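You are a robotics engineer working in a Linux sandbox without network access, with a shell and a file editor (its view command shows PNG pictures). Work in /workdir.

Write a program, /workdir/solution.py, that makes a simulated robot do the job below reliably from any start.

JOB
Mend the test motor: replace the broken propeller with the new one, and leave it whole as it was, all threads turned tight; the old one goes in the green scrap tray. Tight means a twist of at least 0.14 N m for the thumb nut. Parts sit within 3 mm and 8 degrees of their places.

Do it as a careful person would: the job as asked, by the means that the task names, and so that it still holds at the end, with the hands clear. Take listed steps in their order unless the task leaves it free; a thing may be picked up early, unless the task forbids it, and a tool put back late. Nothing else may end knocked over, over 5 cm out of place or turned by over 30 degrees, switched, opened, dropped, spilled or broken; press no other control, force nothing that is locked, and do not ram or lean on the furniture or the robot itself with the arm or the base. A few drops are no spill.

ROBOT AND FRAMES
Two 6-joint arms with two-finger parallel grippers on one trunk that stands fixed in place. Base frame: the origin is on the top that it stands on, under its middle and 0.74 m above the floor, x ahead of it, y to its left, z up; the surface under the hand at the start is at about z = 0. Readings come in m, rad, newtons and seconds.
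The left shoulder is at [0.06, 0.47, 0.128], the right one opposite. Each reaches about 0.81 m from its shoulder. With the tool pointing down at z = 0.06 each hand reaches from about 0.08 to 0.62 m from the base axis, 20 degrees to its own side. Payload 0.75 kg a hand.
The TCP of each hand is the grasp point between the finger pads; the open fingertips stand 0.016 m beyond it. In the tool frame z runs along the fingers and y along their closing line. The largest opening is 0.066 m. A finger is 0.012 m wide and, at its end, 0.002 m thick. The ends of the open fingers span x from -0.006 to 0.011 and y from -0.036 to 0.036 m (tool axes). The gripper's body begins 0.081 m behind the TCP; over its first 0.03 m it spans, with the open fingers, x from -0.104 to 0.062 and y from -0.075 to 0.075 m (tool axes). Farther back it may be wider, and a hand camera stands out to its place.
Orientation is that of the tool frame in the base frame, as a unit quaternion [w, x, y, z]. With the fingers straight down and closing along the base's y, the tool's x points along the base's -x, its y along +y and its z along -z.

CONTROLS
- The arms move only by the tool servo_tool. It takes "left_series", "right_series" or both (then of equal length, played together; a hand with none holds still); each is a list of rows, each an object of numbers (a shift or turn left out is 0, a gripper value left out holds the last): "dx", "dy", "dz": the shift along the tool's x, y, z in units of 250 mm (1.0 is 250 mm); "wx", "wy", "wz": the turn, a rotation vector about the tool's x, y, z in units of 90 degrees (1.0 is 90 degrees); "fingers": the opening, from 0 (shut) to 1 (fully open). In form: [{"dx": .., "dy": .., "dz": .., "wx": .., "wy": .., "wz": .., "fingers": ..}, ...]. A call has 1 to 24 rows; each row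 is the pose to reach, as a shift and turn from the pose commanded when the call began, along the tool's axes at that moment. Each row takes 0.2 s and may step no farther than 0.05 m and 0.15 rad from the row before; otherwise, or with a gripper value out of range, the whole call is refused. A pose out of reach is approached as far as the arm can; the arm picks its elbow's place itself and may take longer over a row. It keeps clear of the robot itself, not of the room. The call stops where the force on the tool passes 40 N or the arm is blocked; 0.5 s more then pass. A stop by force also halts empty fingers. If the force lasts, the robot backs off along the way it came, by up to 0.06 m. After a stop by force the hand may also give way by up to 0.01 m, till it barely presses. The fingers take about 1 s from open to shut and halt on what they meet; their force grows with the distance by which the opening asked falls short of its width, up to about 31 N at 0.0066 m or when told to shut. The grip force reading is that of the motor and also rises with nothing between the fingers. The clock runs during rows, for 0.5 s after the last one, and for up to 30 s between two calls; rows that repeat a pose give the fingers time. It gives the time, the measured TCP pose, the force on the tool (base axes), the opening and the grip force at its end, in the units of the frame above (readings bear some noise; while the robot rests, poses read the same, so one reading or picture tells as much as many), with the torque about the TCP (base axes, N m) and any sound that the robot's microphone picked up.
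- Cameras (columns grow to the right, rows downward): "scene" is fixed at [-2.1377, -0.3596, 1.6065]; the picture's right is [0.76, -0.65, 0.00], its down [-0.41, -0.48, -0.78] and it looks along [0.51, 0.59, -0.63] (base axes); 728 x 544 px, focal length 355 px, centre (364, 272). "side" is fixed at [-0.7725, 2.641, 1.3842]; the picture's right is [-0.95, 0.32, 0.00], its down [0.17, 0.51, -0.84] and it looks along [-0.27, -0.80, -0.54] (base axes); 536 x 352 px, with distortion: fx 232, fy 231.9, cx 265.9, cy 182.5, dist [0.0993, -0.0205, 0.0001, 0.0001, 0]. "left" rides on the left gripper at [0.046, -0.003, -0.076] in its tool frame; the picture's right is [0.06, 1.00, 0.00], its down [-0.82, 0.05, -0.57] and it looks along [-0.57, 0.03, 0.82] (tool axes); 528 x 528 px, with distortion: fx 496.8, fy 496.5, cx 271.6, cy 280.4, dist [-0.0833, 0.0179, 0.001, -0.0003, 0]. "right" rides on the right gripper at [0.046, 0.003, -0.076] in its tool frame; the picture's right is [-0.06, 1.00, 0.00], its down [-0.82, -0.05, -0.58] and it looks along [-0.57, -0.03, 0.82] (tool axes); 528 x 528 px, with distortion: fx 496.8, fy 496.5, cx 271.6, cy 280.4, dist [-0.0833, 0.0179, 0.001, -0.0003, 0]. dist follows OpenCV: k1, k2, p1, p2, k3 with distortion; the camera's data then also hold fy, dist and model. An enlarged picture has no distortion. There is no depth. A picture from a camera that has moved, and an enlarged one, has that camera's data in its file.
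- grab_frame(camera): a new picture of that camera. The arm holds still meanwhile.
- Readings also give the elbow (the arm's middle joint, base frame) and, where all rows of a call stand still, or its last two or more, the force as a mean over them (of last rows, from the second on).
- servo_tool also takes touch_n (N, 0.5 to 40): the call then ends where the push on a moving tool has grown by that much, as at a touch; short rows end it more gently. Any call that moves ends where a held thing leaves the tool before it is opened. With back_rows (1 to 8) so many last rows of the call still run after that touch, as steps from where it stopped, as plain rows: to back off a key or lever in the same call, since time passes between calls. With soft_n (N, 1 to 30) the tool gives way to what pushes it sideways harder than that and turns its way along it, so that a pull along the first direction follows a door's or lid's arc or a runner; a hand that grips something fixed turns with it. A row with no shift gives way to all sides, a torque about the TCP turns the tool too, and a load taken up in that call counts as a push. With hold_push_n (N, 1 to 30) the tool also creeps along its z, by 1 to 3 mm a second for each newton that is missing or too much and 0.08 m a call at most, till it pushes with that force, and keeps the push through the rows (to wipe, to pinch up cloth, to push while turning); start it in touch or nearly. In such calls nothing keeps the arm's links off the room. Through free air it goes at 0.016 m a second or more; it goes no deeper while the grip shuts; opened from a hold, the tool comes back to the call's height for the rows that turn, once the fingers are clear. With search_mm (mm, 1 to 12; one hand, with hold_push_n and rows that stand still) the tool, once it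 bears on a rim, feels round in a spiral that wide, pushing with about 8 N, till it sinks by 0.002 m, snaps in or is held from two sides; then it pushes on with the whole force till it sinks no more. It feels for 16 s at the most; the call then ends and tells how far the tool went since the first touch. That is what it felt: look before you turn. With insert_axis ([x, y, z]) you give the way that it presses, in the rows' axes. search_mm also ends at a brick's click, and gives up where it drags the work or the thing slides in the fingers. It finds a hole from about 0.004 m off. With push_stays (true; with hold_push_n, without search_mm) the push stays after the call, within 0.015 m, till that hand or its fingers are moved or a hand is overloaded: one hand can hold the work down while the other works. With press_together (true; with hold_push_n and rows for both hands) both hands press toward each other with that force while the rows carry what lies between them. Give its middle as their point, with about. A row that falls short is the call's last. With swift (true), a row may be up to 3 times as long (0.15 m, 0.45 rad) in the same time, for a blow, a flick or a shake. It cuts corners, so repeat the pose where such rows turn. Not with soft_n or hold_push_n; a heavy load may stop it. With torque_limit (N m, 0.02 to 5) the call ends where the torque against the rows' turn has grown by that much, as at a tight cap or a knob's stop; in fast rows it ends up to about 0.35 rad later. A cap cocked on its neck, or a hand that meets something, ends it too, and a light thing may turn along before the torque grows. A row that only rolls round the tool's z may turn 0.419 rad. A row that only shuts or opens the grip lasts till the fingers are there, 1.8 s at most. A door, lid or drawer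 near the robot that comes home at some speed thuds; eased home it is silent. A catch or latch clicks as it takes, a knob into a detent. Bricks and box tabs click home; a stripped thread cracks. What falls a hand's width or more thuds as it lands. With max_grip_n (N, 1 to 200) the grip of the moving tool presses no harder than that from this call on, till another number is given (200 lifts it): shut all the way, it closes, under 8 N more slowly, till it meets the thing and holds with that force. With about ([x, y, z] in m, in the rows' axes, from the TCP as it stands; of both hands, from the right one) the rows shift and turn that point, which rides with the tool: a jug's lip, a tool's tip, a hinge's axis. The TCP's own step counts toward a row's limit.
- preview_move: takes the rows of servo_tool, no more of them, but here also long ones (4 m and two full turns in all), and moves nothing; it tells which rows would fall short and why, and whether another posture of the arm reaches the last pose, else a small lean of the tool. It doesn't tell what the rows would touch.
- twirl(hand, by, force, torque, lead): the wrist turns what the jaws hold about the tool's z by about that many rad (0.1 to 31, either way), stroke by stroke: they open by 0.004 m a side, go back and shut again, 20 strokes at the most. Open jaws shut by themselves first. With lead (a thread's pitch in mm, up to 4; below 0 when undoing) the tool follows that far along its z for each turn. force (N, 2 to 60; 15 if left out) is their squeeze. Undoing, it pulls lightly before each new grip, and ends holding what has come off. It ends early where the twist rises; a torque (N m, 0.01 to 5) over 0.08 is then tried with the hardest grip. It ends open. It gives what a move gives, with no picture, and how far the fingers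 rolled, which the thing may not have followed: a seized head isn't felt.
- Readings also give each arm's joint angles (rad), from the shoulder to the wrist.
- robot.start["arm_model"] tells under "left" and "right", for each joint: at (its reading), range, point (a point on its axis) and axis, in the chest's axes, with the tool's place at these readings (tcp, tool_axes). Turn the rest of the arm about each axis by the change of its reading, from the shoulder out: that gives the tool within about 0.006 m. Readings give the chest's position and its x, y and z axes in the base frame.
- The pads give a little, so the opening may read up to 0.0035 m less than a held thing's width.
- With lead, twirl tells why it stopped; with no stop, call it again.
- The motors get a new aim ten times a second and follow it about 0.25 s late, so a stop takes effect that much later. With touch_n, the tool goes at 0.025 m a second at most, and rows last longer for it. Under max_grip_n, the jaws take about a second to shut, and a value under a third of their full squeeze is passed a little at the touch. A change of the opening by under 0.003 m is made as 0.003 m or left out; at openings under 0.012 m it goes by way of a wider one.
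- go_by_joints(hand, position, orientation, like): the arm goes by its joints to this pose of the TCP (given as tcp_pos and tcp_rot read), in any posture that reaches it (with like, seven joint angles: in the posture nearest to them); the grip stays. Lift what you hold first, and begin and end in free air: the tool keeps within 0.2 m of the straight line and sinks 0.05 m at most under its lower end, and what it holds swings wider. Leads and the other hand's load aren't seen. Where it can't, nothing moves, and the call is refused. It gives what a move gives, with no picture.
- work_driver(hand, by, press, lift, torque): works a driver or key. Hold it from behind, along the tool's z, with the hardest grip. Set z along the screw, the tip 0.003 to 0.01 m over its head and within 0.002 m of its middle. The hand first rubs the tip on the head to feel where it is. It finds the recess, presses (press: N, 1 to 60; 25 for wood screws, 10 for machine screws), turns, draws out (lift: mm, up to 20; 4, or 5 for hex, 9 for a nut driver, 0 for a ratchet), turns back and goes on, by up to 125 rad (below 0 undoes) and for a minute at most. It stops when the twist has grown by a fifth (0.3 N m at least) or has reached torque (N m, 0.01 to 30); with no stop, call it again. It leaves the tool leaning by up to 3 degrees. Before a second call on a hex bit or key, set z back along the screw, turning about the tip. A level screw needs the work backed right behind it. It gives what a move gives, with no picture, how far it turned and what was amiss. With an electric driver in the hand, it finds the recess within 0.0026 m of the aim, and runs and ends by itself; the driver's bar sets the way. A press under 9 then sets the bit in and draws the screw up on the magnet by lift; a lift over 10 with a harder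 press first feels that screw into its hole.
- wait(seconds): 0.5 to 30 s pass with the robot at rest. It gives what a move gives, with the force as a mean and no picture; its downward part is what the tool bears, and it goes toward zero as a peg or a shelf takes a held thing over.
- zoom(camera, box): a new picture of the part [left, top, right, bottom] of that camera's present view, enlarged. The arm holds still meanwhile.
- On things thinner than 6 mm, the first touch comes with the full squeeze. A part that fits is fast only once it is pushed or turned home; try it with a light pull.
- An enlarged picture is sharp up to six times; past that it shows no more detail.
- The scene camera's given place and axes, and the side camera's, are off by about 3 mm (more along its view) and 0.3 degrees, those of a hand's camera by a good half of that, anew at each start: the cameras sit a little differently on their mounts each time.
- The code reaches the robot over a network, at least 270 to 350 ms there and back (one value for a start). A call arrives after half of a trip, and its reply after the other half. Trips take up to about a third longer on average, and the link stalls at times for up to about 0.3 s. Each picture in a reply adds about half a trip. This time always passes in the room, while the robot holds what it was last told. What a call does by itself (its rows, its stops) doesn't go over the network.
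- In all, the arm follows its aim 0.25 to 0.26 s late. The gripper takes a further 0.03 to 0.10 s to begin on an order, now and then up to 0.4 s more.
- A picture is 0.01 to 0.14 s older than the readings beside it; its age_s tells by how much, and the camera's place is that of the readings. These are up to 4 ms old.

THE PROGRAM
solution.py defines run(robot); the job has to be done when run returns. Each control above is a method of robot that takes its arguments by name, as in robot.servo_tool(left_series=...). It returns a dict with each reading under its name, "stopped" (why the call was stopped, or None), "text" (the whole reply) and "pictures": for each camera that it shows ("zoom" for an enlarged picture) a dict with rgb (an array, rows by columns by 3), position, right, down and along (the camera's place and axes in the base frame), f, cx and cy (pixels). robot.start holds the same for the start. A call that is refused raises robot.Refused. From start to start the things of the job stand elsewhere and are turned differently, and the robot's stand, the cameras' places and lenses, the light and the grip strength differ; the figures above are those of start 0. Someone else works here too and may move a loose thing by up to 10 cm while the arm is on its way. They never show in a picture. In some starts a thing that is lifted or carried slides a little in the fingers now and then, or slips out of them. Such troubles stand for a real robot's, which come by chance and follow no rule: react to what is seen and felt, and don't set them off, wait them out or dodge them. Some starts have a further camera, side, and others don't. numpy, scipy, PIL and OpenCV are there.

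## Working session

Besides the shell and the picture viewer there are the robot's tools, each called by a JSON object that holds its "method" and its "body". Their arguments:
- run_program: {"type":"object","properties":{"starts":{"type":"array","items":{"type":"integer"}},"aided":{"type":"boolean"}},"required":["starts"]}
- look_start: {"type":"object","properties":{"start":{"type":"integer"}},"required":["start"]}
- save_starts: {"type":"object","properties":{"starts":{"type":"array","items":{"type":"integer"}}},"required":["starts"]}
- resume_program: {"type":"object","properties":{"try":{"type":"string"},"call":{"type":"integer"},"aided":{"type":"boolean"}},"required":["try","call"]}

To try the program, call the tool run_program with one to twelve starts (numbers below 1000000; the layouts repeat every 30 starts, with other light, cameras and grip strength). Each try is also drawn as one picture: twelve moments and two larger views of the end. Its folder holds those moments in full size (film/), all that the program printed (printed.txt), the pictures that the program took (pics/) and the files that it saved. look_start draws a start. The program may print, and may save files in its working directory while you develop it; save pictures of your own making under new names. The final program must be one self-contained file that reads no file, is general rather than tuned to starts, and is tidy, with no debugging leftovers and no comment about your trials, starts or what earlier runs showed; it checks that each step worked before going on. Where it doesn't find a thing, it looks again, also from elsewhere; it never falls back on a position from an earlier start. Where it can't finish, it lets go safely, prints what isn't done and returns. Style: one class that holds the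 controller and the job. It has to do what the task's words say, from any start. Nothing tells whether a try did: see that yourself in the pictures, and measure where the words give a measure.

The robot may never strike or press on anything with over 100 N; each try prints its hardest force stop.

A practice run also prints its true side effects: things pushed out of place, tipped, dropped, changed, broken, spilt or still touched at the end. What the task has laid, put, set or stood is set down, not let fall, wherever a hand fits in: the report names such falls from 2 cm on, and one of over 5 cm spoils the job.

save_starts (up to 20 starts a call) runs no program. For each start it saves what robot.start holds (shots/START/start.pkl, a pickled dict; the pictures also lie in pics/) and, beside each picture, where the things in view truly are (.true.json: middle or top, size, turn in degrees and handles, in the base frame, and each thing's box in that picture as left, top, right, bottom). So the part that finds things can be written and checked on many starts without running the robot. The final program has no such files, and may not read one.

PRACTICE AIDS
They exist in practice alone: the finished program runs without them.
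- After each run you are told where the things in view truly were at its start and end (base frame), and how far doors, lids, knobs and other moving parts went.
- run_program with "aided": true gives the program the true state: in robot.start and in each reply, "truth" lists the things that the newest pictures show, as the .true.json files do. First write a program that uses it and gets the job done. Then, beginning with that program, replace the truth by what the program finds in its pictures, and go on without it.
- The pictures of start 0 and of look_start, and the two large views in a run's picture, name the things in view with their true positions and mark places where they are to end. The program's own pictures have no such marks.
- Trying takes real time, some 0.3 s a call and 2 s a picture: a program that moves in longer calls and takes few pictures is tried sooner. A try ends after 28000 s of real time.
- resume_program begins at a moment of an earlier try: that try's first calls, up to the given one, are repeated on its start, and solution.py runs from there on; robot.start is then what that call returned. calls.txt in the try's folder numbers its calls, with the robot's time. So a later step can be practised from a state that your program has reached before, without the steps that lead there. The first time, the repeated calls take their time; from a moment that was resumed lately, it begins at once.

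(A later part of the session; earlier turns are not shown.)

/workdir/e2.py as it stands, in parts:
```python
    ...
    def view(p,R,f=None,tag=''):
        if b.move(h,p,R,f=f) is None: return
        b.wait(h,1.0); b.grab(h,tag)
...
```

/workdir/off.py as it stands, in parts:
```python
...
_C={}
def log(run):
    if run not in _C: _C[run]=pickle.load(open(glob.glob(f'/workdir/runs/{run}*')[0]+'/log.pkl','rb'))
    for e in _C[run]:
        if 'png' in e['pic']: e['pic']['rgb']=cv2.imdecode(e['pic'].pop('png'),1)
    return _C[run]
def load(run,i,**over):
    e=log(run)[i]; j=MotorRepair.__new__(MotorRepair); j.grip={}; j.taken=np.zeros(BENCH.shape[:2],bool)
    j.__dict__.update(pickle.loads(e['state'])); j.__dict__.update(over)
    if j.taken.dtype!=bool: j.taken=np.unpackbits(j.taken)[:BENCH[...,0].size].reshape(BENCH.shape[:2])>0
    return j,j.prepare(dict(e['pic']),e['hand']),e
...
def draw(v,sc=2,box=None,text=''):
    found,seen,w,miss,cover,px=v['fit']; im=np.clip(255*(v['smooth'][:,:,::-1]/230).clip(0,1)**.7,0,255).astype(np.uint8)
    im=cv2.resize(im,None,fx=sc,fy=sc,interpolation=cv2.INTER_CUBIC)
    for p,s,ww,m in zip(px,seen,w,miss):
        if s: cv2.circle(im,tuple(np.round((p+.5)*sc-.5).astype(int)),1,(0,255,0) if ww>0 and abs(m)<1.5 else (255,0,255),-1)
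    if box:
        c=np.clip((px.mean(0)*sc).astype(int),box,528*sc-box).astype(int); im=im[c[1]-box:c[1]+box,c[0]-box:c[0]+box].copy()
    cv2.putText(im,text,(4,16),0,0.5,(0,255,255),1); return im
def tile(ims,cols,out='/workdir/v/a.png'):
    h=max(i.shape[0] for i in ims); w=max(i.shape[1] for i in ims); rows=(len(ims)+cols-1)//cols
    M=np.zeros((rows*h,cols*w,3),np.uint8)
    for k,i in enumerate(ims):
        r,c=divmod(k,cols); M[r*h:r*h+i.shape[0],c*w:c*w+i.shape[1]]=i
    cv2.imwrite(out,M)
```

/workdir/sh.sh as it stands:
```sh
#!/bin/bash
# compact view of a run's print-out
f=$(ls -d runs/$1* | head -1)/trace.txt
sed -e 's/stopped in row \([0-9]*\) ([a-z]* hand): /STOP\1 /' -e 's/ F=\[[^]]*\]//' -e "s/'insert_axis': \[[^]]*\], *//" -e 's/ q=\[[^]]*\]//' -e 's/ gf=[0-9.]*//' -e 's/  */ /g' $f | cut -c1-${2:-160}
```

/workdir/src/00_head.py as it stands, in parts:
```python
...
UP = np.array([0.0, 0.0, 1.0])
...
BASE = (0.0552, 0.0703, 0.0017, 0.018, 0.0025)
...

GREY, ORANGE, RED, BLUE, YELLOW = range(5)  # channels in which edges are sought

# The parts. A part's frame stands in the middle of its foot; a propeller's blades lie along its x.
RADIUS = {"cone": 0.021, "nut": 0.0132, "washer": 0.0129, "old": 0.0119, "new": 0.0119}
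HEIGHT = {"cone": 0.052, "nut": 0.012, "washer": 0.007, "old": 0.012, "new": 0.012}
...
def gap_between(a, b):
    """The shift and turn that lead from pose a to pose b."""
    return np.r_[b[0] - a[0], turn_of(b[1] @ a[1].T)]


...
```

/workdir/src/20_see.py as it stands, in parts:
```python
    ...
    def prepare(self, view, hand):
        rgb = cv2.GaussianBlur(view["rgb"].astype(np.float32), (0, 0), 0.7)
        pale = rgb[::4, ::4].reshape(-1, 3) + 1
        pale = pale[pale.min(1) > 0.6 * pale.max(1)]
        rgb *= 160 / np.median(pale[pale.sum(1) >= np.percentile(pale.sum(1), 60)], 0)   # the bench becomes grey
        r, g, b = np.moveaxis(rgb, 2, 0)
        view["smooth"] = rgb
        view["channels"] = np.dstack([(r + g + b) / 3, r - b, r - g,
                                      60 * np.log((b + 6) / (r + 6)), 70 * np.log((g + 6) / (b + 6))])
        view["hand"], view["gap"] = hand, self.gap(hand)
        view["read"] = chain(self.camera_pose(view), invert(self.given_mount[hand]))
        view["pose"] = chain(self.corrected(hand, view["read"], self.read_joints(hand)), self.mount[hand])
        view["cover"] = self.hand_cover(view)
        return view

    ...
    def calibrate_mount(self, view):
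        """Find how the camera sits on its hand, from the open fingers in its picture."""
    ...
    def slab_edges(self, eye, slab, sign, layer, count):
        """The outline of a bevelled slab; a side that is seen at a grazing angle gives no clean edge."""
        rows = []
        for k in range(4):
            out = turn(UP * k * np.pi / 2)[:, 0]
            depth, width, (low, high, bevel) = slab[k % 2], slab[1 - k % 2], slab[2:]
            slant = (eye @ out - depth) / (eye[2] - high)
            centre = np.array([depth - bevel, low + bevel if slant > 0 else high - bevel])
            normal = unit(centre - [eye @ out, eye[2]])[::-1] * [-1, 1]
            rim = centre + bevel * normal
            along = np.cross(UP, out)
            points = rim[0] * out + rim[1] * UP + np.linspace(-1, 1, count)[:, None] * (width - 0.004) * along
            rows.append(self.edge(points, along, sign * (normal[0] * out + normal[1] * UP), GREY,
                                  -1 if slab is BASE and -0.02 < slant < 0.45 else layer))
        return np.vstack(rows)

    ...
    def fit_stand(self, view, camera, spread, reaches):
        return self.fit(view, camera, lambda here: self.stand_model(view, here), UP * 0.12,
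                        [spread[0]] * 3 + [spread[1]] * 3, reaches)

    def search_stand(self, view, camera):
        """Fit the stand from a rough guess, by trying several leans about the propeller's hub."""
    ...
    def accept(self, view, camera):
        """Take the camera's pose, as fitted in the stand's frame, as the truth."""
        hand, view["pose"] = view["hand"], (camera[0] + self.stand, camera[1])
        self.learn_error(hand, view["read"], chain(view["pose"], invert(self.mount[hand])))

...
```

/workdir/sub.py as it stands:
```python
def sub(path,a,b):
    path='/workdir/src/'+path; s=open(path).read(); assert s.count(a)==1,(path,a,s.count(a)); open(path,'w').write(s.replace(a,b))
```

{"method": "run_program", "body": {"starts": [0,2,3,4,5,16], "aided": true}}

```text
start 0: the program ran to its end; ended at 609 s after 268 calls; force stops 0; side effects: none; picture: runs/030_start0/film.png
truly, at the start (base frame, m): drive plate middle [0.39, -0.04, 0.111], turned -90.0 degrees; new propeller middle [0.262, -0.224, 0.03], turned 34.0 degrees; spinner cone middle [0.39, -0.04, 0.154], turned -90.0 degrees; broken propeller middle [0.39, -0.033, 0.119], turned -90.0 degrees; scrap top [0.35, 0.19, 0.004], turned -90.0 degrees; peg block middle [0.262, -0.224, 0.016], turned 34.0 degrees; green scrap tray middle [0.35, 0.19, 0.018], turned -90.0 degrees; motor test stand middle [0.39, -0.04, 0.079], turned -90.0 degrees; receiver pack middle [0.32, 0.36, 0.015], turned -86.0 degrees; leaflet middle [0.609, -0.009, 0.133], turned -92.0 degrees; radio receiver middle [0.44, 0.36, 0.01], turned -93.0 degrees
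truly, at the end (base frame, m): new propeller middle [0.39, -0.041, 0.119], turned -90.0 degrees; spinner cone middle [0.391, -0.041, 0.154], turned -76.0 degrees; broken propeller middle [0.345, 0.195, 0.01], turned 1.0 degrees; scrap top [0.35, 0.19, 0.004], turned -90.0 degrees; peg block middle [0.262, -0.224, 0.016], turned 34.0 degrees; receiver pack middle [0.32, 0.36, 0.015], turned -86.0 degrees; green scrap tray middle [0.35, 0.19, 0.018], turned -90.0 degrees; motor test stand middle [0.391, -0.041, 0.079], turned -91.0 degrees; radio receiver middle [0.44, 0.36, 0.01], turned -93.0 degrees; small parts board middle [0.26, 0.572, 0.012], turned -90.0 degrees; radio bay middle [0.42, 0.57, 0.041], turned -90.0 degrees
The motor is mended.

start 2: the program ran to its end; ended at 358 s after 167 calls; force stops 0; side effects: ms broken is still touched; picture: runs/030_start2/film.png
truly, at the start (base frame, m): drive plate middle [0.39, -0.04, 0.111], turned -90.0 degrees; new propeller middle [0.251, -0.186, 0.03], turned -16.0 degrees; spinner cone middle [0.39, -0.04, 0.154], turned -90.0 degrees; broken propeller middle [0.39, -0.033, 0.119], turned -90.0 degrees; scrap top [0.35, 0.19, 0.004], turned -90.0 degrees; motor test stand middle [0.39, -0.04, 0.079], turned -90.0 degrees; peg block middle [0.251, -0.186, 0.016], turned -16.0 degrees; green scrap tray middle [0.35, 0.19, 0.018], turned -90.0 degrees; leaflet middle [0.59, -0.104, 0.133], turned -88.0 degrees; receiver pack middle [0.32, 0.36, 0.015], turned -86.0 degrees; radio receiver middle [0.44, 0.36, 0.01], turned -93.0 degrees
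truly, at the end (base frame, m): new propeller middle [0.251, -0.186, 0.03], turned -16.0 degrees; prop washer middle [0.228, -0.29, 0.004], turned -2.0 degrees; thumb nut middle [0.199, -0.067, 0.006], turned 101.0 degrees; spinner cone middle [0.245, -0.056, 0.026], turned -90.0 degrees; broken propeller middle [0.348, 0.2, 0.158], turned 0.0 degrees; green scrap tray middle [0.35, 0.19, 0.018], turned -90.0 degrees; peg block middle [0.251, -0.186, 0.016], turned -16.0 degrees; receiver pack middle [0.32, 0.36, 0.015], turned -86.0 degrees; radio receiver middle [0.44, 0.36, 0.01], turned -93.0 degrees; motor test stand middle [0.391, -0.042, 0.079], turned -92.0 degrees; clamp bar middle [0.26, 0.49, 0.022], turned -90.0 degrees; leaflet middle [0.59, -0.104, 0.133], turned -88.0 degrees; radio bay middle [0.42, 0.57, 0.041], turned -90.0 degrees; small parts board middle [0.26, 0.572, 0.012], turned -90.0 degrees
Trouble: something is under the broken propeller.
Trouble: something is under the broken propeller.
Trouble: something is under the broken propeller.
Trouble: something is under the broken propeller.
Trouble: something is under the broken propeller.
Not done: scrapping the broken propeller, fitting the new propeller, fitting the washer, fitting the thumb nut, fitting the spinner cone.
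The hands are not clear: there is no room for the broken propeller.

start 3: the program ran to its end; ended at 628 s after 257 calls; force stops 0; side effects: none; picture: runs/030_start3/film.png
truly, at the start (base frame, m): drive plate middle [0.34, -0.09, 0.111], turned -90.0 degrees; new propeller middle [0.19, -0.296, 0.03], turned 18.0 degrees; spinner cone middle [0.34, -0.09, 0.154], turned -90.0 degrees; broken propeller middle [0.34, -0.083, 0.119], turned -90.0 degrees; scrap top [0.3, 0.14, 0.004], turned -90.0 degrees; radio bay middle [0.37, 0.52, 0.041], turned -90.0 degrees; leaflet middle [0.584, 0.52, 0.133], turned -90.0 degrees; motor test stand middle [0.34, -0.09, 0.079], turned -90.0 degrees; peg block middle [0.19, -0.296, 0.016], turned 18.0 degrees; radio receiver middle [0.39, 0.31, 0.01], turned -93.0 degrees; receiver pack middle [0.27, 0.31, 0.015], turned -86.0 degrees; small parts board middle [0.21, 0.522, 0.012], turned -90.0 degrees; leaflet middle [0.557, -0.093, 0.133], turned -89.0 degrees; standard servo middle [0.41, 0.735, 0.022], turned -88.0 degrees; standard servo middle [0.32, 0.735, 0.022], turned -93.0 degrees; standard servo middle [0.23, 0.735, 0.022], turned -86.0 degrees
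truly, at the end (base frame, m): drive plate middle [0.34, -0.09, 0.111], turned -90.0 degrees; new propeller middle [0.34, -0.09, 0.119], turned -90.0 degrees; spinner cone middle [0.34, -0.09, 0.154], turned -86.0 degrees; broken propeller middle [0.295, 0.143, 0.01], turned 0.0 degrees; scrap top [0.3, 0.14, 0.004], turned -90.0 degrees; receiver pack middle [0.27, 0.31, 0.015], turned -86.0 degrees; peg block middle [0.189, -0.297, 0.016], turned 18.0 degrees; motor test stand middle [0.34, -0.09, 0.079], turned -90.0 degrees; small parts board middle [0.21, 0.522, 0.012], turned -90.0 degrees; green scrap tray middle [0.3, 0.14, 0.018], turned -90.0 degrees; radio bay middle [0.37, 0.52, 0.041], turned -90.0 degrees; leaflet middle [0.557, -0.093, 0.133], turned -89.0 degrees; leaflet middle [0.584, 0.52, 0.133], turned -90.0 degrees
The motor is mended.

start 4: the program ran to its end; ended at 394 s after 172 calls; force stops 0; side effects: ms broken is still touched; picture: runs/030_start4/film.png
truly, at the start (base frame, m): drive plate middle [0.39, -0.04, 0.111], turned -90.0 degrees; new propeller middle [0.436, -0.25, 0.03], turned -17.0 degrees; spinner cone middle [0.39, -0.04, 0.154], turned -90.0 degrees; broken propeller middle [0.39, -0.033, 0.119], turned -90.0 degrees; scrap top [0.35, 0.19, 0.004], turned -90.0 degrees; green scrap tray middle [0.35, 0.19, 0.018], turned -90.0 degrees; motor test stand middle [0.39, -0.04, 0.079], turned -90.0 degrees; peg block middle [0.436, -0.25, 0.016], turned -17.0 degrees; receiver pack middle [0.32, 0.36, 0.015], turned -86.0 degrees; leaflet middle [0.636, 0.028, 0.133], turned -91.0 degrees
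truly, at the end (base frame, m): new propeller middle [0.436, -0.25, 0.03], turned -17.0 degrees; spinner cone middle [0.238, -0.067, 0.026], turned -90.0 degrees; broken propeller middle [0.35, 0.191, 0.16], turned 0.0 degrees; scrap top [0.35, 0.19, 0.004], turned -90.0 degrees; green scrap tray middle [0.35, 0.19, 0.018], turned -90.0 degrees; peg block middle [0.436, -0.25, 0.016], turned -17.0 degrees; receiver pack middle [0.32, 0.36, 0.015], turned -86.0 degrees; motor test stand middle [0.39, -0.04, 0.079], turned -90.0 degrees; leaflet middle [0.636, 0.028, 0.133], turned -91.0 degrees; radio bay middle [0.42, 0.57, 0.041], turned -90.0 degrees; small parts board middle [0.26, 0.572, 0.012], turned -90.0 degrees
Trouble: something is under the broken propeller.
Trouble: something is under the broken propeller.
Trouble: something is under the broken propeller.
Trouble: something is under the broken propeller.
Trouble: something is under the broken propeller.
Not done: scrapping the broken propeller, fitting the new propeller, fitting the washer, fitting the thumb nut, fitting the spinner cone.
The hands are not clear: there is no room for the broken propeller.

start 5: the program ran to its end; ended at 217 s after 101 calls; force stops 0; side effects: ms broken is still touched; picture: runs/030_start5/film.png
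truly, at the start (base frame, m): drive plate middle [0.39, -0.04, 0.111], turned -90.0 degrees; new propeller middle [0.253, -0.251, 0.03], turned -2.0 degrees; spinner cone middle [0.39, -0.04, 0.154], turned -90.0 degrees; broken propeller middle [0.39, -0.033, 0.119], turned -90.0 degrees; scrap top [0.35, 0.19, 0.004], turned -90.0 degrees; peg block middle [0.253, -0.251, 0.016], turned -2.0 degrees; green scrap tray middle [0.35, 0.19, 0.018], turned -90.0 degrees; motor test stand middle [0.39, -0.04, 0.079], turned -90.0 degrees; receiver pack middle [0.32, 0.36, 0.015], turned -86.0 degrees; leaflet middle [0.614, -0.016, 0.133], turned -88.0 degrees; radio receiver middle [0.44, 0.36, 0.01], turned -93.0 degrees
truly, at the end (base frame, m): drive plate middle [0.39, -0.04, 0.111], turned -90.0 degrees; new propeller middle [0.253, -0.251, 0.03], turned -2.0 degrees; prop washer middle [0.422, -0.249, 0.004], turned 0.0 degrees; spinner cone middle [0.246, -0.058, 0.026], turned -89.0 degrees; broken propeller middle [0.389, -0.034, 0.18], turned -90.0 degrees; scrap top [0.35, 0.19, 0.004], turned -90.0 degrees; motor test stand middle [0.39, -0.04, 0.079], turned -90.0 degrees; leaflet middle [0.614, -0.016, 0.133], turned -88.0 degrees; receiver pack middle [0.32, 0.36, 0.015], turned -86.0 degrees; green scrap tray middle [0.35, 0.19, 0.018], turned -90.0 degrees; clamp bar middle [0.26, 0.49, 0.022], turned -90.0 degrees; peg block middle [0.253, -0.251, 0.016], turned -2.0 degrees; radio receiver middle [0.44, 0.36, 0.01], turned -93.0 degrees; small parts board middle [0.26, 0.573, 0.012], turned -90.0 degrees; radio bay middle [0.42, 0.57, 0.041], turned -90.0 degrees
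Trouble: the right hand cannot reach [0.29 0.04 0.18].
Trouble: the right hand cannot reach [0.29 0.04 0.18].
Trouble: the right hand cannot reach [0.29 0.04 0.18].
Trouble: the right hand cannot reach [0.29 0.04 0.18].
Trouble: the right hand cannot reach [0.29 0.04 0.18].
Not done: taking off the broken propeller, scrapping the broken propeller, fitting the new propeller, fitting the washer, fitting the thumb nut, fitting the spinner cone.
The hands are not clear: the right hand cannot reach [0.29 0.04 0.18].

start 16: the program ran to its end; ended at 3017 s after 1552 calls; force stops 0; side effects: none; picture: runs/030_start16/film.png
truly, at the start (base frame, m): drive plate middle [0.39, -0.14, 0.111], turned -90.0 degrees; new propeller middle [0.34, -0.393, 0.03], turned 21.0 degrees; spinner cone middle [0.39, -0.14, 0.154], turned -90.0 degrees; broken propeller middle [0.39, -0.133, 0.119], turned -90.0 degrees; radio bay middle [0.42, 0.47, 0.041], turned -90.0 degrees; leaflet middle [0.634, 0.47, 0.133], turned -90.0 degrees; peg block middle [0.34, -0.393, 0.016], turned 21.0 degrees; small parts board middle [0.26, 0.472, 0.012], turned -90.0 degrees; motor test stand middle [0.39, -0.14, 0.079], turned -90.0 degrees; standard servo middle [0.37, 0.685, 0.022], turned -93.0 degrees; standard servo middle [0.46, 0.685, 0.022], turned -88.0 degrees; standard servo middle [0.28, 0.685, 0.022], turned -86.0 degrees; leaflet middle [0.619, -0.226, 0.133], turned -87.0 degrees
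truly, at the end (base frame, m): drive plate middle [0.388, -0.139, 0.111], turned -89.0 degrees; new propeller middle [0.387, -0.139, 0.119], turned -99.0 degrees; prop washer middle [0.387, -0.139, 0.129], turned -105.0 degrees; thumb nut middle [0.388, -0.139, 0.138], turned 109.0 degrees; spinner cone middle [0.24, -0.161, 0.026], turned -89.0 degrees; broken propeller middle [0.345, 0.091, 0.01], turned 0.0 degrees; scrap top [0.35, 0.09, 0.004], turned -90.0 degrees; receiver pack middle [0.32, 0.26, 0.015], turned -86.0 degrees; motor test stand middle [0.388, -0.139, 0.079], turned -88.0 degrees; small parts board middle [0.26, 0.472, 0.012], turned -90.0 degrees; peg block middle [0.339, -0.393, 0.016], turned 21.0 degrees; radio bay middle [0.42, 0.47, 0.041], turned -90.0 degrees; green scrap tray middle [0.35, 0.09, 0.018], turned -90.0 degrees; leaflet middle [0.619, -0.226, 0.133], turned -87.0 degrees; standard servo middle [0.28, 0.685, 0.022], turned -86.0 degrees
Trouble: the thumb nut does not get tight.
Trouble: the thumb nut does not get tight.
Trouble: the thumb nut does not get tight.
Trouble: the thumb nut does not get tight.
Trouble: the thumb nut does not get tight.
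Not done: fitting the thumb nut, fitting the spinner cone.
```

```bash
cd /workdir; for s in 2 4; do ./sh.sh 030_start$s 200 | grep -v "fit_part\|^#[0-9]* look" | grep -m1 -B12 Trouble; echo; done; ./sh.sh 030_start5 150 | grep -v "fit_part\|^#[0-9]* look" | grep -m1 -B4 Trouble
```

```text
#120 [258] servo l2 {'max_grip_n': 200} p=[-178.3 104.4 33.3] r=[1.1 0.3 0.6] Tz=0.0 gap=21.9 j7=1.203 
#121 [260] servo l4 p=[-179.2 105.3 60.8] r=[1.2 0.5 0.4] Tz=0.03 gap=21.9 j7=1.199 
#122 [264] servo l18 p=[-212. 332.6 261.7] r=[-1. -0.3 -0.2] Tz=0.05 gap=21.9 j7=0.951 
 tray [0.33 0.19 0. ] 0.0 3473.0 3610 726
 grip True old [ 3.09 0.01 18.12] lean [0.32 0.08] yaw -0.1
 TRUTH broken propeller [0.184, 0.288, 0.236] yaw -2.0 tilt 2 [0.228, 0.245]
#124 [270] servo l13 p=[-48.5 235.5 135.6] r=[0.5 0.8 0.1] Tz=0.07 gap=21.9 j7=0.754 
 green 1.0 778
#126 [272] servo l2 p=[-49.9 233. 82.3] r=[-0.3 -0.3 0.1] Tz=-0.04 gap=21.9 j7=0.761 
#127 [274] servo l3 p=[-50.6 233.6 37.6] r=[ 0.3 0.2 -0.4] Tz=0.05 gap=21.9 j7=0.754 
#128 [275] servo l8 {'touch_n': 6} p=[-49.1 232.5 37.3] r=[-0. -0.3 -0.5] Tz=-0.02 gap=21.9 j7=0.754 STOP3 the force on the tool changed by as much as was asked; the commanded pose now lies on the row
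#129 [277] servo l6 {'touch_n': 8} p=[-49.3 232. 37.4] r=[-0.3 -0.3 -0.5] Tz=0.03 gap=21.9 j7=0.752 STOP4 the force on the tool changed by as much as was asked; the commanded pose now lies on the row'
Trouble: something is under the broken propeller.

#126 [296] servo l2 {'max_grip_n': 200} p=[-180.7 97.7 34. ] r=[ 0.7 0.3 -0.3] Tz=-0.01 gap=22.1 j7=1.162 
#127 [298] servo l4 p=[-180.8 99.5 60.6] r=[ 1.2 0.3 -0.3] Tz=-0.01 gap=22.1 j7=1.162 
#128 [302] servo l18 p=[-212.3 332. 260.9] r=[-1.2 -0.2 -0. ] Tz=0.06 gap=22.1 j7=0.909 
 tray [0.34 0.19 0. ] 0.0 3620.0 3710 713
 grip True old [ 3.17 0.14 19.56] lean [ 0.11 -0.59] yaw 0.3
 TRUTH broken propeller [0.18, 0.286, 0.235] yaw 0.0 tilt 2 [0.228, 0.243]
#130 [308] servo l13 p=[-48.9 235.4 137. ] r=[0.5 0.4 0. ] Tz=0.02 gap=22.1 j7=0.723 
 green 1.0 813
#132 [310] servo l2 p=[-47.9 234.3 83.6] r=[0.1 0. 0.1] Tz=0.05 gap=22.1 j7=0.723 
#133 [311] servo l3 p=[-48.9 234.9 38.1] r=[-0.1 -0. 0. ] Tz=0.06 gap=22.1 j7=0.719 
#134 [313] servo l8 {'touch_n': 6} p=[-48.2 233.8 37.5] r=[-0.3 -0.1 -0.1] Tz=-0.01 gap=22.1 j7=0.717 STOP3 the force on the tool changed by as much as was asked; the commanded pose now lies on the ro
#135 [315] servo l6 {'touch_n': 8} p=[-46.5 232.2 37.7] r=[-0.8 -0.6 -0.1] Tz=0.02 gap=22.1 j7=0.717 STOP4 the force on the tool changed by as much as was asked; the commanded pose now lies on the row
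Trouble: something is under the broken propeller.

#98 [211] servo r2 p=[ -0.1 -3.1 133.6] r=[ 0.5 0.5 -89.9] Tz=0.07 gap=44.8 j7=2.499 
#99 [212] servo r2 p=[ 0.6 -2.6 132.5] r=[ 0.9 0.6 -90.1] Tz=0.06 gap=44.8 j7=2.503 
#100 [214] servo r2 {'max_grip_n': 200} p=[ 0.9 -3.5 130.4] r=[ 0.8 0.6 -90.4] Tz=0.02 gap=22.0 j7=2.505 
#101 [217] servo r10 p=[ 1. -3.2 191.9] r=[ 0.7 0.6 -90.1] Tz=0.06 gap=22.0 j7=2.503 
Trouble: the right hand cannot reach [0.29 0.04 0.18].
```

```bash
cd /workdir; ./sh.sh 030_start16 150 | grep -v "fit_part\|^#[0-9]* look\|^ \[\|track\|NUT" | sed -n '/torque_limit/,$p' | grep "torque_limit\|TRUTH" | sed -e "s/'max_grip_n': 200, 'torque_limit': //" -e 's/ the torque grew.*//' -e 's/TRUTH thumb nut//' | head -60
```

```text
#202 [427] servo r23 {0.08} p=[ 1.2 -0.3 159.1] r=[ -1. -0.9 -116. ] Tz=0.09 gap=25.7 j7=2.791 
  [0.39, -0.14, 0.145] yaw 147.0 tilt 0 [0.139, 0.151]
#206 [440] servo r23 {0.08} p=[ 1.4 -0.4 158.1] r=[ -1.2 -0.8 -115.9] Tz=0.11 gap=25.7 j7=2.787 
  [0.39, -0.14, 0.144] yaw -173.0 tilt 0 [0.138, 0.15]
#209 [454] servo r23 {0.08} p=[ 1. -0.3 157. ] r=[ -1. -0.7 -115.5] Tz=0.1 gap=25.7 j7=2.779 
  [0.39, -0.14, 0.143] yaw -131.0 tilt 0 [0.137, 0.149]
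#212 [466] servo r23 {0.08} p=[ 1.5 -0.2 155.8] r=[ -1. -0.7 -115.7] Tz=0.06 gap=25.0 j7=2.782 
  [0.39, -0.14, 0.142] yaw -84.0 tilt 0 [0.136, 0.148]
#215 [481] servo r23 {0.08} p=[ 1.1 -0.9 154.1] r=[ -1.3 -0.8 -115.7] Tz=0.09 gap=24.6 j7=2.78 
  [0.39, -0.14, 0.14] yaw -44.0 tilt 0 [0.134, 0.146]
#218 [493] servo r23 {0.08} p=[ 1.2 -0.6 153. ] r=[ -1. -0.6 -115.4] Tz=0.05 gap=24.6 j7=2.775 
  [0.39, -0.14, 0.139] yaw -6.0 tilt 0 [0.133, 0.145]
#221 [503] servo r23 {0.08} p=[ 1.7 -0.5 152.3] r=[ -1.1 -0. -30.4] Tz=-0.32 gap=24.6 j7=1.293 STOP19 the torque gr
  [0.39, -0.14, 0.138] yaw 114.0 tilt 0 [0.132, 0.144]
#224 [508] servo r13 {0.2} p=[ -1.1 0.7 152.4] r=[-0.8 0.9 4.5] Tz=-0.33 gap=24.6 j7=0.686 STOP6
  [0.39, -0.14, 0.138] yaw 112.0 tilt 0 [0.132, 0.144]
#227 [514] servo r14 {0.2} p=[ -1.8 0.3 152.4] r=[-0.8 1. 3.9] Tz=-0.35 gap=24.6 j7=0.698 STOP7
  [0.39, -0.14, 0.138] yaw 112.0 tilt 0 [0.132, 0.144]
#231 [521] servo r14 {0.2} p=[ 0.3 0.5 152.2] r=[-0.7 0.6 2.8] Tz=-0.11 gap=24.6 j7=0.717 STOP7
  [0.39, -0.14, 0.138] yaw 111.0 tilt 0 [0.132, 0.144]
#234 [527] servo r13 {0.2} p=[ 0. 0.5 152.4] r=[-0.7 0.6 1.2] Tz=-0.32 gap=24.6 j7=0.745 STOP7
  [0.39, -0.14, 0.138] yaw 109.0 tilt 0 [0.132, 0.144]
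#237 [532] servo r23 {0.08} p=[ 1.4 -0.1 152.5] r=[ -0.6 -1.4 -158.3] Tz=-0.23 gap=25.7 j7=-2.756 STOP3 the torque 
  [0.39, -0.14, 0.138] yaw 116.0 tilt 0 [0.132, 0.144]
#240 [540] servo r13 {0.2} p=[ -1.6 0.9 152.3] r=[-0.9 0.7 -3.7] Tz=-0.17 gap=25.0 j7=0.831 STOP10
  [0.39, -0.14, 0.138] yaw 107.0 tilt 0 [0.132, 0.144]
#243 [546] servo r13 {0.2} p=[ -2.5 0.4 152.5] r=[-1. 1. -1.2] Tz=-0.3 gap=24.6 j7=0.789 STOP8
  [0.39, -0.14, 0.138] yaw 107.0 tilt 0 [0.132, 0.144]
#248 [554] servo r13 {0.2} p=[ 0. 0.8 152.4] r=[-1. 0.2 -1.9] Tz=-0.12 gap=24.6 j7=0.801 STOP8
  [0.39, -0.14, 0.138] yaw 107.0 tilt 0 [0.132, 0.144]
#251 [560] servo r13 {0.2} p=[ -0.6 0.7 152. ] r=[-1. 0.4 -1.8] Tz=-0.28 gap=24.6 j7=0.799 STOP8
  [0.39, -0.14, 0.138] yaw 107.0 tilt 0 [0.132, 0.144]
#254 [565] servo r23 {0.08} p=[ 1.3 -0.3 152.2] r=[ -0.4 -1.7 -157.4] Tz=-0.31 gap=25.7 j7=-2.768 STOP3 the torque 
  [0.39, -0.14, 0.138] yaw 117.0 tilt 0 [0.132, 0.144]
#257 [573] servo r13 {0.2} p=[ -1.4 0.9 152. ] r=[-1. 0.4 -3.3] Tz=-0.22 gap=25.0 j7=0.827 STOP10
  [0.39, -0.14, 0.138] yaw 107.0 tilt 0 [0.132, 0.144]
#260 [578] servo r14 {0.2} p=[ -2. 0.5 151.8] r=[-1.1 0.6 -1.7] Tz=-0.19 gap=24.6 j7=0.799 STOP9
  [0.39, -0.14, 0.138] yaw 107.0 tilt 0 [0.132, 0.144]
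#265 [586] servo r13 {0.2} p=[ 0.2 0.5 151.8] r=[-1.2 -0.3 -2.2] Tz=-0.22 gap=24.6 j7=0.812 STOP9
  [0.39, -0.14, 0.138] yaw 107.0 tilt 0 [0.132, 0.144]
#268 [593] servo r14 {0.2} p=[ 0.4 0.8 151.8] r=[-1.2 -0.3 -1.6] Tz=-0.3 gap=25.0 j7=0.801 STOP10
  [0.39, -0.14, 0.138] yaw 107.0 tilt 0 [0.132, 0.144]
#272 [599] servo r23 {0.08} p=[ -0.7 -0.9 150.8] r=[ -0.8 -2.2 -157.4] Tz=-0.26 gap=25.7 j7=-2.763 STOP3 the torque
  [0.39, -0.14, 0.138] yaw 118.0 tilt 0 [0.132, 0.144]
#275 [608] servo r14 {0.2} p=[ -1.5 0.7 150.8] r=[-1.2 0.1 -3.5] Tz=-0.22 gap=25.0 j7=0.834 STOP11
  [0.39, -0.14, 0.138] yaw 107.0 tilt 0 [0.132, 0.144]
#278 [614] servo r13 {0.2} p=[ -2.4 1. 151. ] r=[-1.3 0.4 -0.9] Tz=-0.12 gap=24.6 j7=0.791 STOP8
  [0.39, -0.14, 0.138] yaw 107.0 tilt 0 [0.132, 0.144]
#282 [621] servo r14 {0.2} p=[ 0.5 0.7 150.7] r=[-1.3 -0.3 -1.9] Tz=-0.21 gap=24.6 j7=0.808 STOP9
  [0.39, -0.14, 0.138] yaw 107.0 tilt 0 [0.132, 0.144]
#285 [627] servo r14 {0.2} p=[ -0. 0.8 150.9] r=[-1.3 -0.3 -1.8] Tz=-0.28 gap=24.6 j7=0.806 STOP9
  [0.39, -0.14, 0.138] yaw 107.0 tilt 0 [0.132, 0.144]
#289 [633] servo r23 {0.08} p=[ -0.2 -0.7 150.5] r=[ -0.3 -2.1 -156.5] Tz=-0.26 gap=25.7 j7=-2.779 STOP3 the torque
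  [0.39, -0.14, 0.138] yaw 119.0 tilt 0 [0.132, 0.144]
#293 [642] servo r13 {0.2} p=[ -0.1 0.7 150.5] r=[-1.1 -0.4 -3. ] Tz=-0.23 gap=25.0 j7=0.826 STOP10
  [0.39, -0.14, 0.138] yaw 107.0 tilt 0 [0.132, 0.144]
#296 [648] servo r13 {0.2} p=[ 0.3 0.5 150.4] r=[-1.2 -0.4 -2.1] Tz=-0.25 gap=24.6 j7=0.81 STOP9
  [0.39, -0.14, 0.138] yaw 107.0 tilt 0 [0.132, 0.144]
#299 [654] servo r13 {0.2} p=[ -0.1 0.6 150.4] r=[-1.1 -0.2 -2.1] Tz=-0.21 gap=24.6 j7=0.81 STOP9
  [0.39, -0.14, 0.138] yaw 107.0 tilt 0 [0.132, 0.144]
```

```bash
cd /workdir; for s in 0 2 3 4 16; do ./sh.sh 030_start$s 130 | grep -m1 -B3 -A12 "^ left" | grep -v look; echo; done
```

```text
#108 [228] servo l14 p=[-148.8 118.9 196.2] r=[ 0.8 0.3 -38.8] Tz=0.06 gap=66.0 j7=0.476 
 mount left 71 [ 46.94 -2.23 -73.41]
 left 100 124
#110 [233] servo l10 p=[-192.1 81. 198.9] r=[ 0.3 -0.2 0.3] Tz=-0.04 gap=66.0 j7=1.318 
 fit_part old 58 66
#112 [237] servo l10 p=[-185.7 81.5 57.2] r=[-0.5 -0. -0.5] Tz=0.1 gap=45.1 j7=1.286 
 fit_part old 64 68
#114 [240] servo l5 {'touch_n': 12} p=[-181.8 80.5 21.9] r=[ 0.3 0. -0.7] Tz=0.07 gap=45.1 j7=1.278 
 fit_part old 63 68
#116 [242] servo l2 p=[-182.7 82.5 18.5] r=[ 0.3 0.1 -0.6] Tz=-0.06 gap=45.1 j7=1.278 
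#117 [244] servo l2 {'max_grip_n': 200} p=[-182.8 82.6 18.3] r=[ 0.3 0.2 -0.6] Tz=-0.06 gap=22.1 j7=1.278 
#118 [246] servo l4 p=[-183.8 83.1 45.7] r=[ 0.7 0.6 -0.4] Tz=-0.02 gap=22.1 j7=1.278 

#110 [241] servo l14 p=[-148.6 117.8 195.9] r=[ 0.6 0.4 -38.7] Tz=0.03 gap=66.0 j7=0.471 
 mount left 70 [ 46.56 -1.94 -78.31]
 left 101 134
#112 [245] servo l10 p=[-219.9 104.7 200.6] r=[ 0.2 -0.2 0.1] Tz=-0.06 gap=66.0 j7=1.288 
 fit_part old 68 76
#114 [249] servo l10 p=[-178.3 110.6 66.1] r=[-0.3 0. 0.3] Tz=0.04 gap=45.1 j7=1.189 
 fit_part old 66 68
#116 [253] servo l5 {'touch_n': 12} p=[-178.9 105.3 36.2] r=[-0. 0. 0.4] Tz=0.06 gap=45.1 j7=1.199 
 fit_part old 66 68
#118 [255] servo l2 p=[-179.6 104.4 34. ] r=[-0.5 0.1 0.3] Tz=0.05 gap=45.1 j7=1.194 
#119 [256] servo l2 p=[-178.8 105.1 33.1] r=[1. 0.4 0.3] Tz=-0.04 gap=45.1 j7=1.197 
#120 [258] servo l2 {'max_grip_n': 200} p=[-178.3 104.4 33.3] r=[1.1 0.3 0.6] Tz=0.0 gap=21.9 j7=1.203 

#105 [285] servo l22 p=[-150.9 120.8 190.3] r=[ 2. -0. -38.8] Tz=-0.06 gap=66.0 j7=0.639 
 mount left 71 [ 47.99 -3.26 -76.71]
 left 102 126
#107 [290] servo l10 p=[-150.8 103.4 200.1] r=[-0.5 0.1 -0.4] Tz=-0.08 gap=66.0 j7=1.239 
 fit_part old 61 70
#109 [294] servo l11 p=[-130.4 99.5 50.8] r=[ 0.1 -0. -0.1] Tz=0.01 gap=44.9 j7=1.208 
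 fit_part old 65 68
#111 [297] servo l5 {'touch_n': 12} p=[-134.8 100.3 18.7] r=[ 0.1 -0. 0.1] Tz=-0.06 gap=44.9 j7=1.218 
 fit_part old 64 70
#113 [299] servo l2 p=[-134.9 101.5 15.1] r=[ 0. -0.2 -0.4] Tz=0.11 gap=44.9 j7=1.21 
#114 [300] servo l2 {'max_grip_n': 200} p=[-135.5 102.7 15. ] r=[ 0.4 -0.1 -0.6] Tz=0.09 gap=21.8 j7=1.206 
#115 [302] servo l4 p=[-135.1 103.9 42.3] r=[ 0.7 -0.1 -0.9] Tz=-0.01 gap=21.8 j7=1.203 

#116 [278] servo l14 p=[-148.3 117.6 197.2] r=[ 1. 0.2 -39. ] Tz=0.02 gap=66.0 j7=0.464 
 mount left 69 [ 46.83 -2.46 -74.67]
 left 103 134
#118 [283] servo l10 p=[-223.3 98.5 199.8] r=[-0.3 0.1 0.2] Tz=-0.06 gap=66.0 j7=1.265 
 fit_part old 67 76
#120 [287] servo l10 p=[-177.5 106.1 64.2] r=[ 0.1 -0.2 0. ] Tz=-0.04 gap=45.0 j7=1.157 
 fit_part old 66 66
#122 [291] servo l5 {'touch_n': 12} p=[-183.5 98.1 35.7] r=[-0.2 0.2 0.2] Tz=-0.04 gap=45.0 j7=1.171 
 fit_part old 67 70
#124 [293] servo l2 p=[-182.4 98.2 33.1] r=[-0.4 -0.2 0.2] Tz=-0.02 gap=45.0 j7=1.175 
#125 [294] servo l2 p=[-181.1 98. 33.9] r=[ 0.8 0.2 -0.4] Tz=0.05 gap=45.0 j7=1.162 
#126 [296] servo l2 {'max_grip_n': 200} p=[-180.7 97.7 34. ] r=[ 0.7 0.3 -0.3] Tz=-0.01 gap=22.1 j7=1.162 

#101 [226] servo l22 p=[-151. 121.3 190.7] r=[ 1.8 0.4 -38.6] Tz=0.07 gap=65.9 j7=0.539 
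 mount left 66 [ 45.43 -3.13 -73.61]
 left 102 136
#103 [229] servo l6 p=[-118.1 148.4 195.9] r=[ 0.2 0.2 -51.4] Tz=0.08 gap=65.9 j7=0.236 
 left 75 94
#105 [233] servo l10 p=[-201. 97.7 202.7] r=[-0.3 -0.4 0. ] Tz=-0.08 gap=65.9 j7=1.319 
 fit_part old 68 72
#107 [238] servo l10 p=[-171.2 103.2 61.3] r=[-0.6 -0.2 -1.5] Tz=0.06 gap=44.9 j7=1.232 
 fit_part old 66 66
#109 [241] servo l5 {'touch_n': 12} p=[-174.5 103. 28.4] r=[ 0.4 0.2 -1.1] Tz=-0.04 gap=44.9 j7=1.244 
 fit_part old 67 68
```

```bash
cd /workdir; cat > tmp_a.py <<'EOF'
from off import *
ims=[]
for run in ('030_start2','030_start4'):
    L=log(run); i=[k for k,e in enumerate(L) if e['hand']=='left'][0]
    j,v,e=load(run,i); j.calibrate_mount(v)
    cam0=(v['pose'][0]-j.stand,v['pose'][1])
    cam,g,s=j.search_stand(v,cam0); print(run,g,s,gap_between(cam0,cam)*[1e3,1e3,1e3,57.3,57.3,57.3], 'stand',j.stand*1000, 'right err',j.error['right']*1000)
    ims.append(draw(v,1.5))
    j.accept(v,cam); print(j.error['left']*1000,j.rest['left']*1000)
tile(ims,2)
EOF
python tmp_a.py
```

```text
   mount left 70 [ 46.56  -1.94 -78.31]
030_start2 101 134 [-17.12   5.64  19.46   1.62   1.54   0.08] stand [385.91 -40.25   0.  ] right err [ 14.43   2.8    1.59 -20.98  23.06 -54.5    2.72   1.55   0.86]
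[ 12.78 -17.35 -10.57  15.05  64.6   13.48  -5.77   0.52   6.13] [-0.81  0.07  0.86  0.92 -1.7   0.28]
   mount left 69 [ 46.83  -2.46 -74.67]
030_start4 103 134 [-13.55   0.19  15.69   1.39  -1.42   1.2 ] stand [389.43 -41.46   0.  ] right err [-3.28 -1.93  0.74 11.33  5.43 -8.62  1.04 -0.26  0.45]
[ 16.11 -14.3  -11.48 -28.4   37.58  36.46  -6.53  -1.92   5.51] [-0.92 -0.27  0.77  1.85 -3.18  0.77]
```

View /workdir/v/a.png

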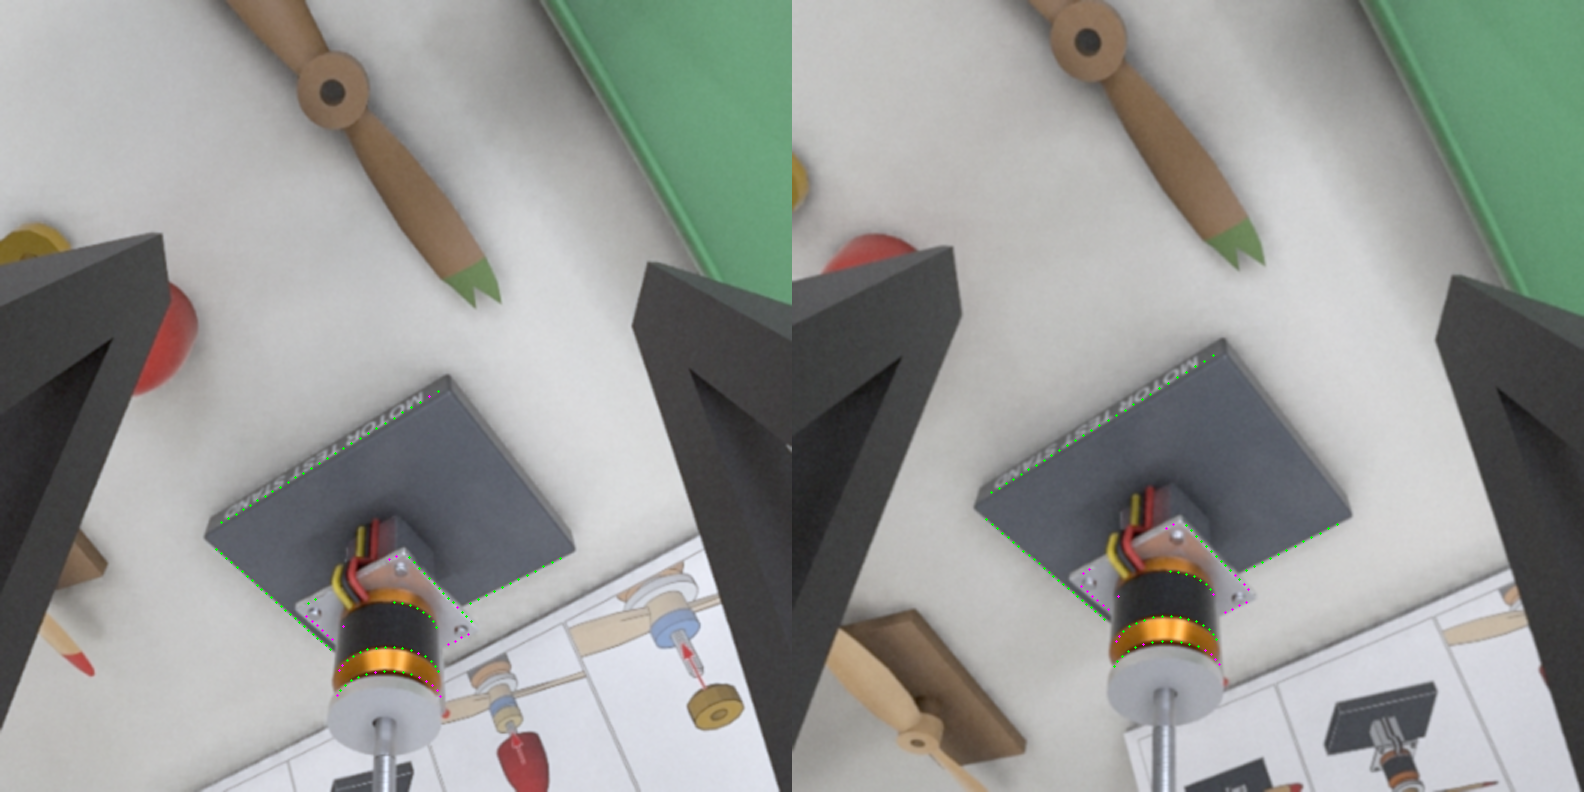

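```bash
cd /workdir; cat > /tmp/ed.py <<'EOF'
from sub import sub
sub('00_head.py','GREY, ORANGE, RED, BLUE, YELLOW = range(5)  # channels in which edges are sought','GREY, PLAIN, ORANGE, RED, BLUE, YELLOW = range(6)   # channels for edges; PLAIN is grey without light lettering')
sub('20_see.py','''        view["channels"] = np.dstack([(r + g + b) / 3, r - b, r - g,
''','''        grey = (r + g + b) / 3
        view["channels"] = np.dstack([grey, cv2.morphologyEx(grey, cv2.MORPH_OPEN, DISC), r - b, r - g,
''')
sub('00_head.py','''
# The parts. A part''','''DISC = cv2.getStructuringElement(cv2.MORPH_ELLIPSE, (11, 11))

# The parts. A part''')
sub('20_see.py','''normal[1] * UP), GREY,
                                  -1''','''normal[1] * UP), PLAIN if slab is BASE else GREY,
                                  -1''')
EOF
python /tmp/ed.py; cat > tmp_a.py <<'EOF'
from off import *
ims=[]
for run in ('030_start0','030_start2','030_start3','030_start4','030_start16','028_start1','028_start8'):
    L=log(run); i=[k for k,e in enumerate(L) if e['hand']=='left'][0]
    j,v,e=load(run,i); j.calibrate_mount(v)
    cam0=(v['pose'][0]-j.stand,v['pose'][1])
    cam,g,s=j.search_stand(v,cam0); print(run,g,s,gap_between(cam0,cam)*[1e3,1e3,1e3,57.3,57.3,57.3])
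    j.fit_stand(v,cam,(0.001,0.003),(2.5,)); ims.append(draw(v,1.5,box=250))
    _=off_c=__import__('off')._C.pop(run)
tile(ims[:6],3)
EOF
python tmp_a.py | grep -v mount
```

```text
030_start0 100 124 [-0.04  3.95  2.22  2.75  1.08 -2.31]
030_start2 111 125 [-5.65  2.53  4.    0.55  1.37 -0.09]
030_start3 103 126 [-11.5   -9.23  -2.93  -0.12  -0.79   2.37]
030_start4 112 133 [-2.03 -2.82  0.77  0.34 -1.57  1.03]
030_start16 107 126 [ -1.84 -11.58  -5.01   0.6   -4.04  -1.  ]
028_start1 102 120 [-5.97  5.95  5.3   1.94  1.45  0.53]
028_start8 119 136 [-11.93 -16.25   1.15   0.45  -0.03   3.08]
```

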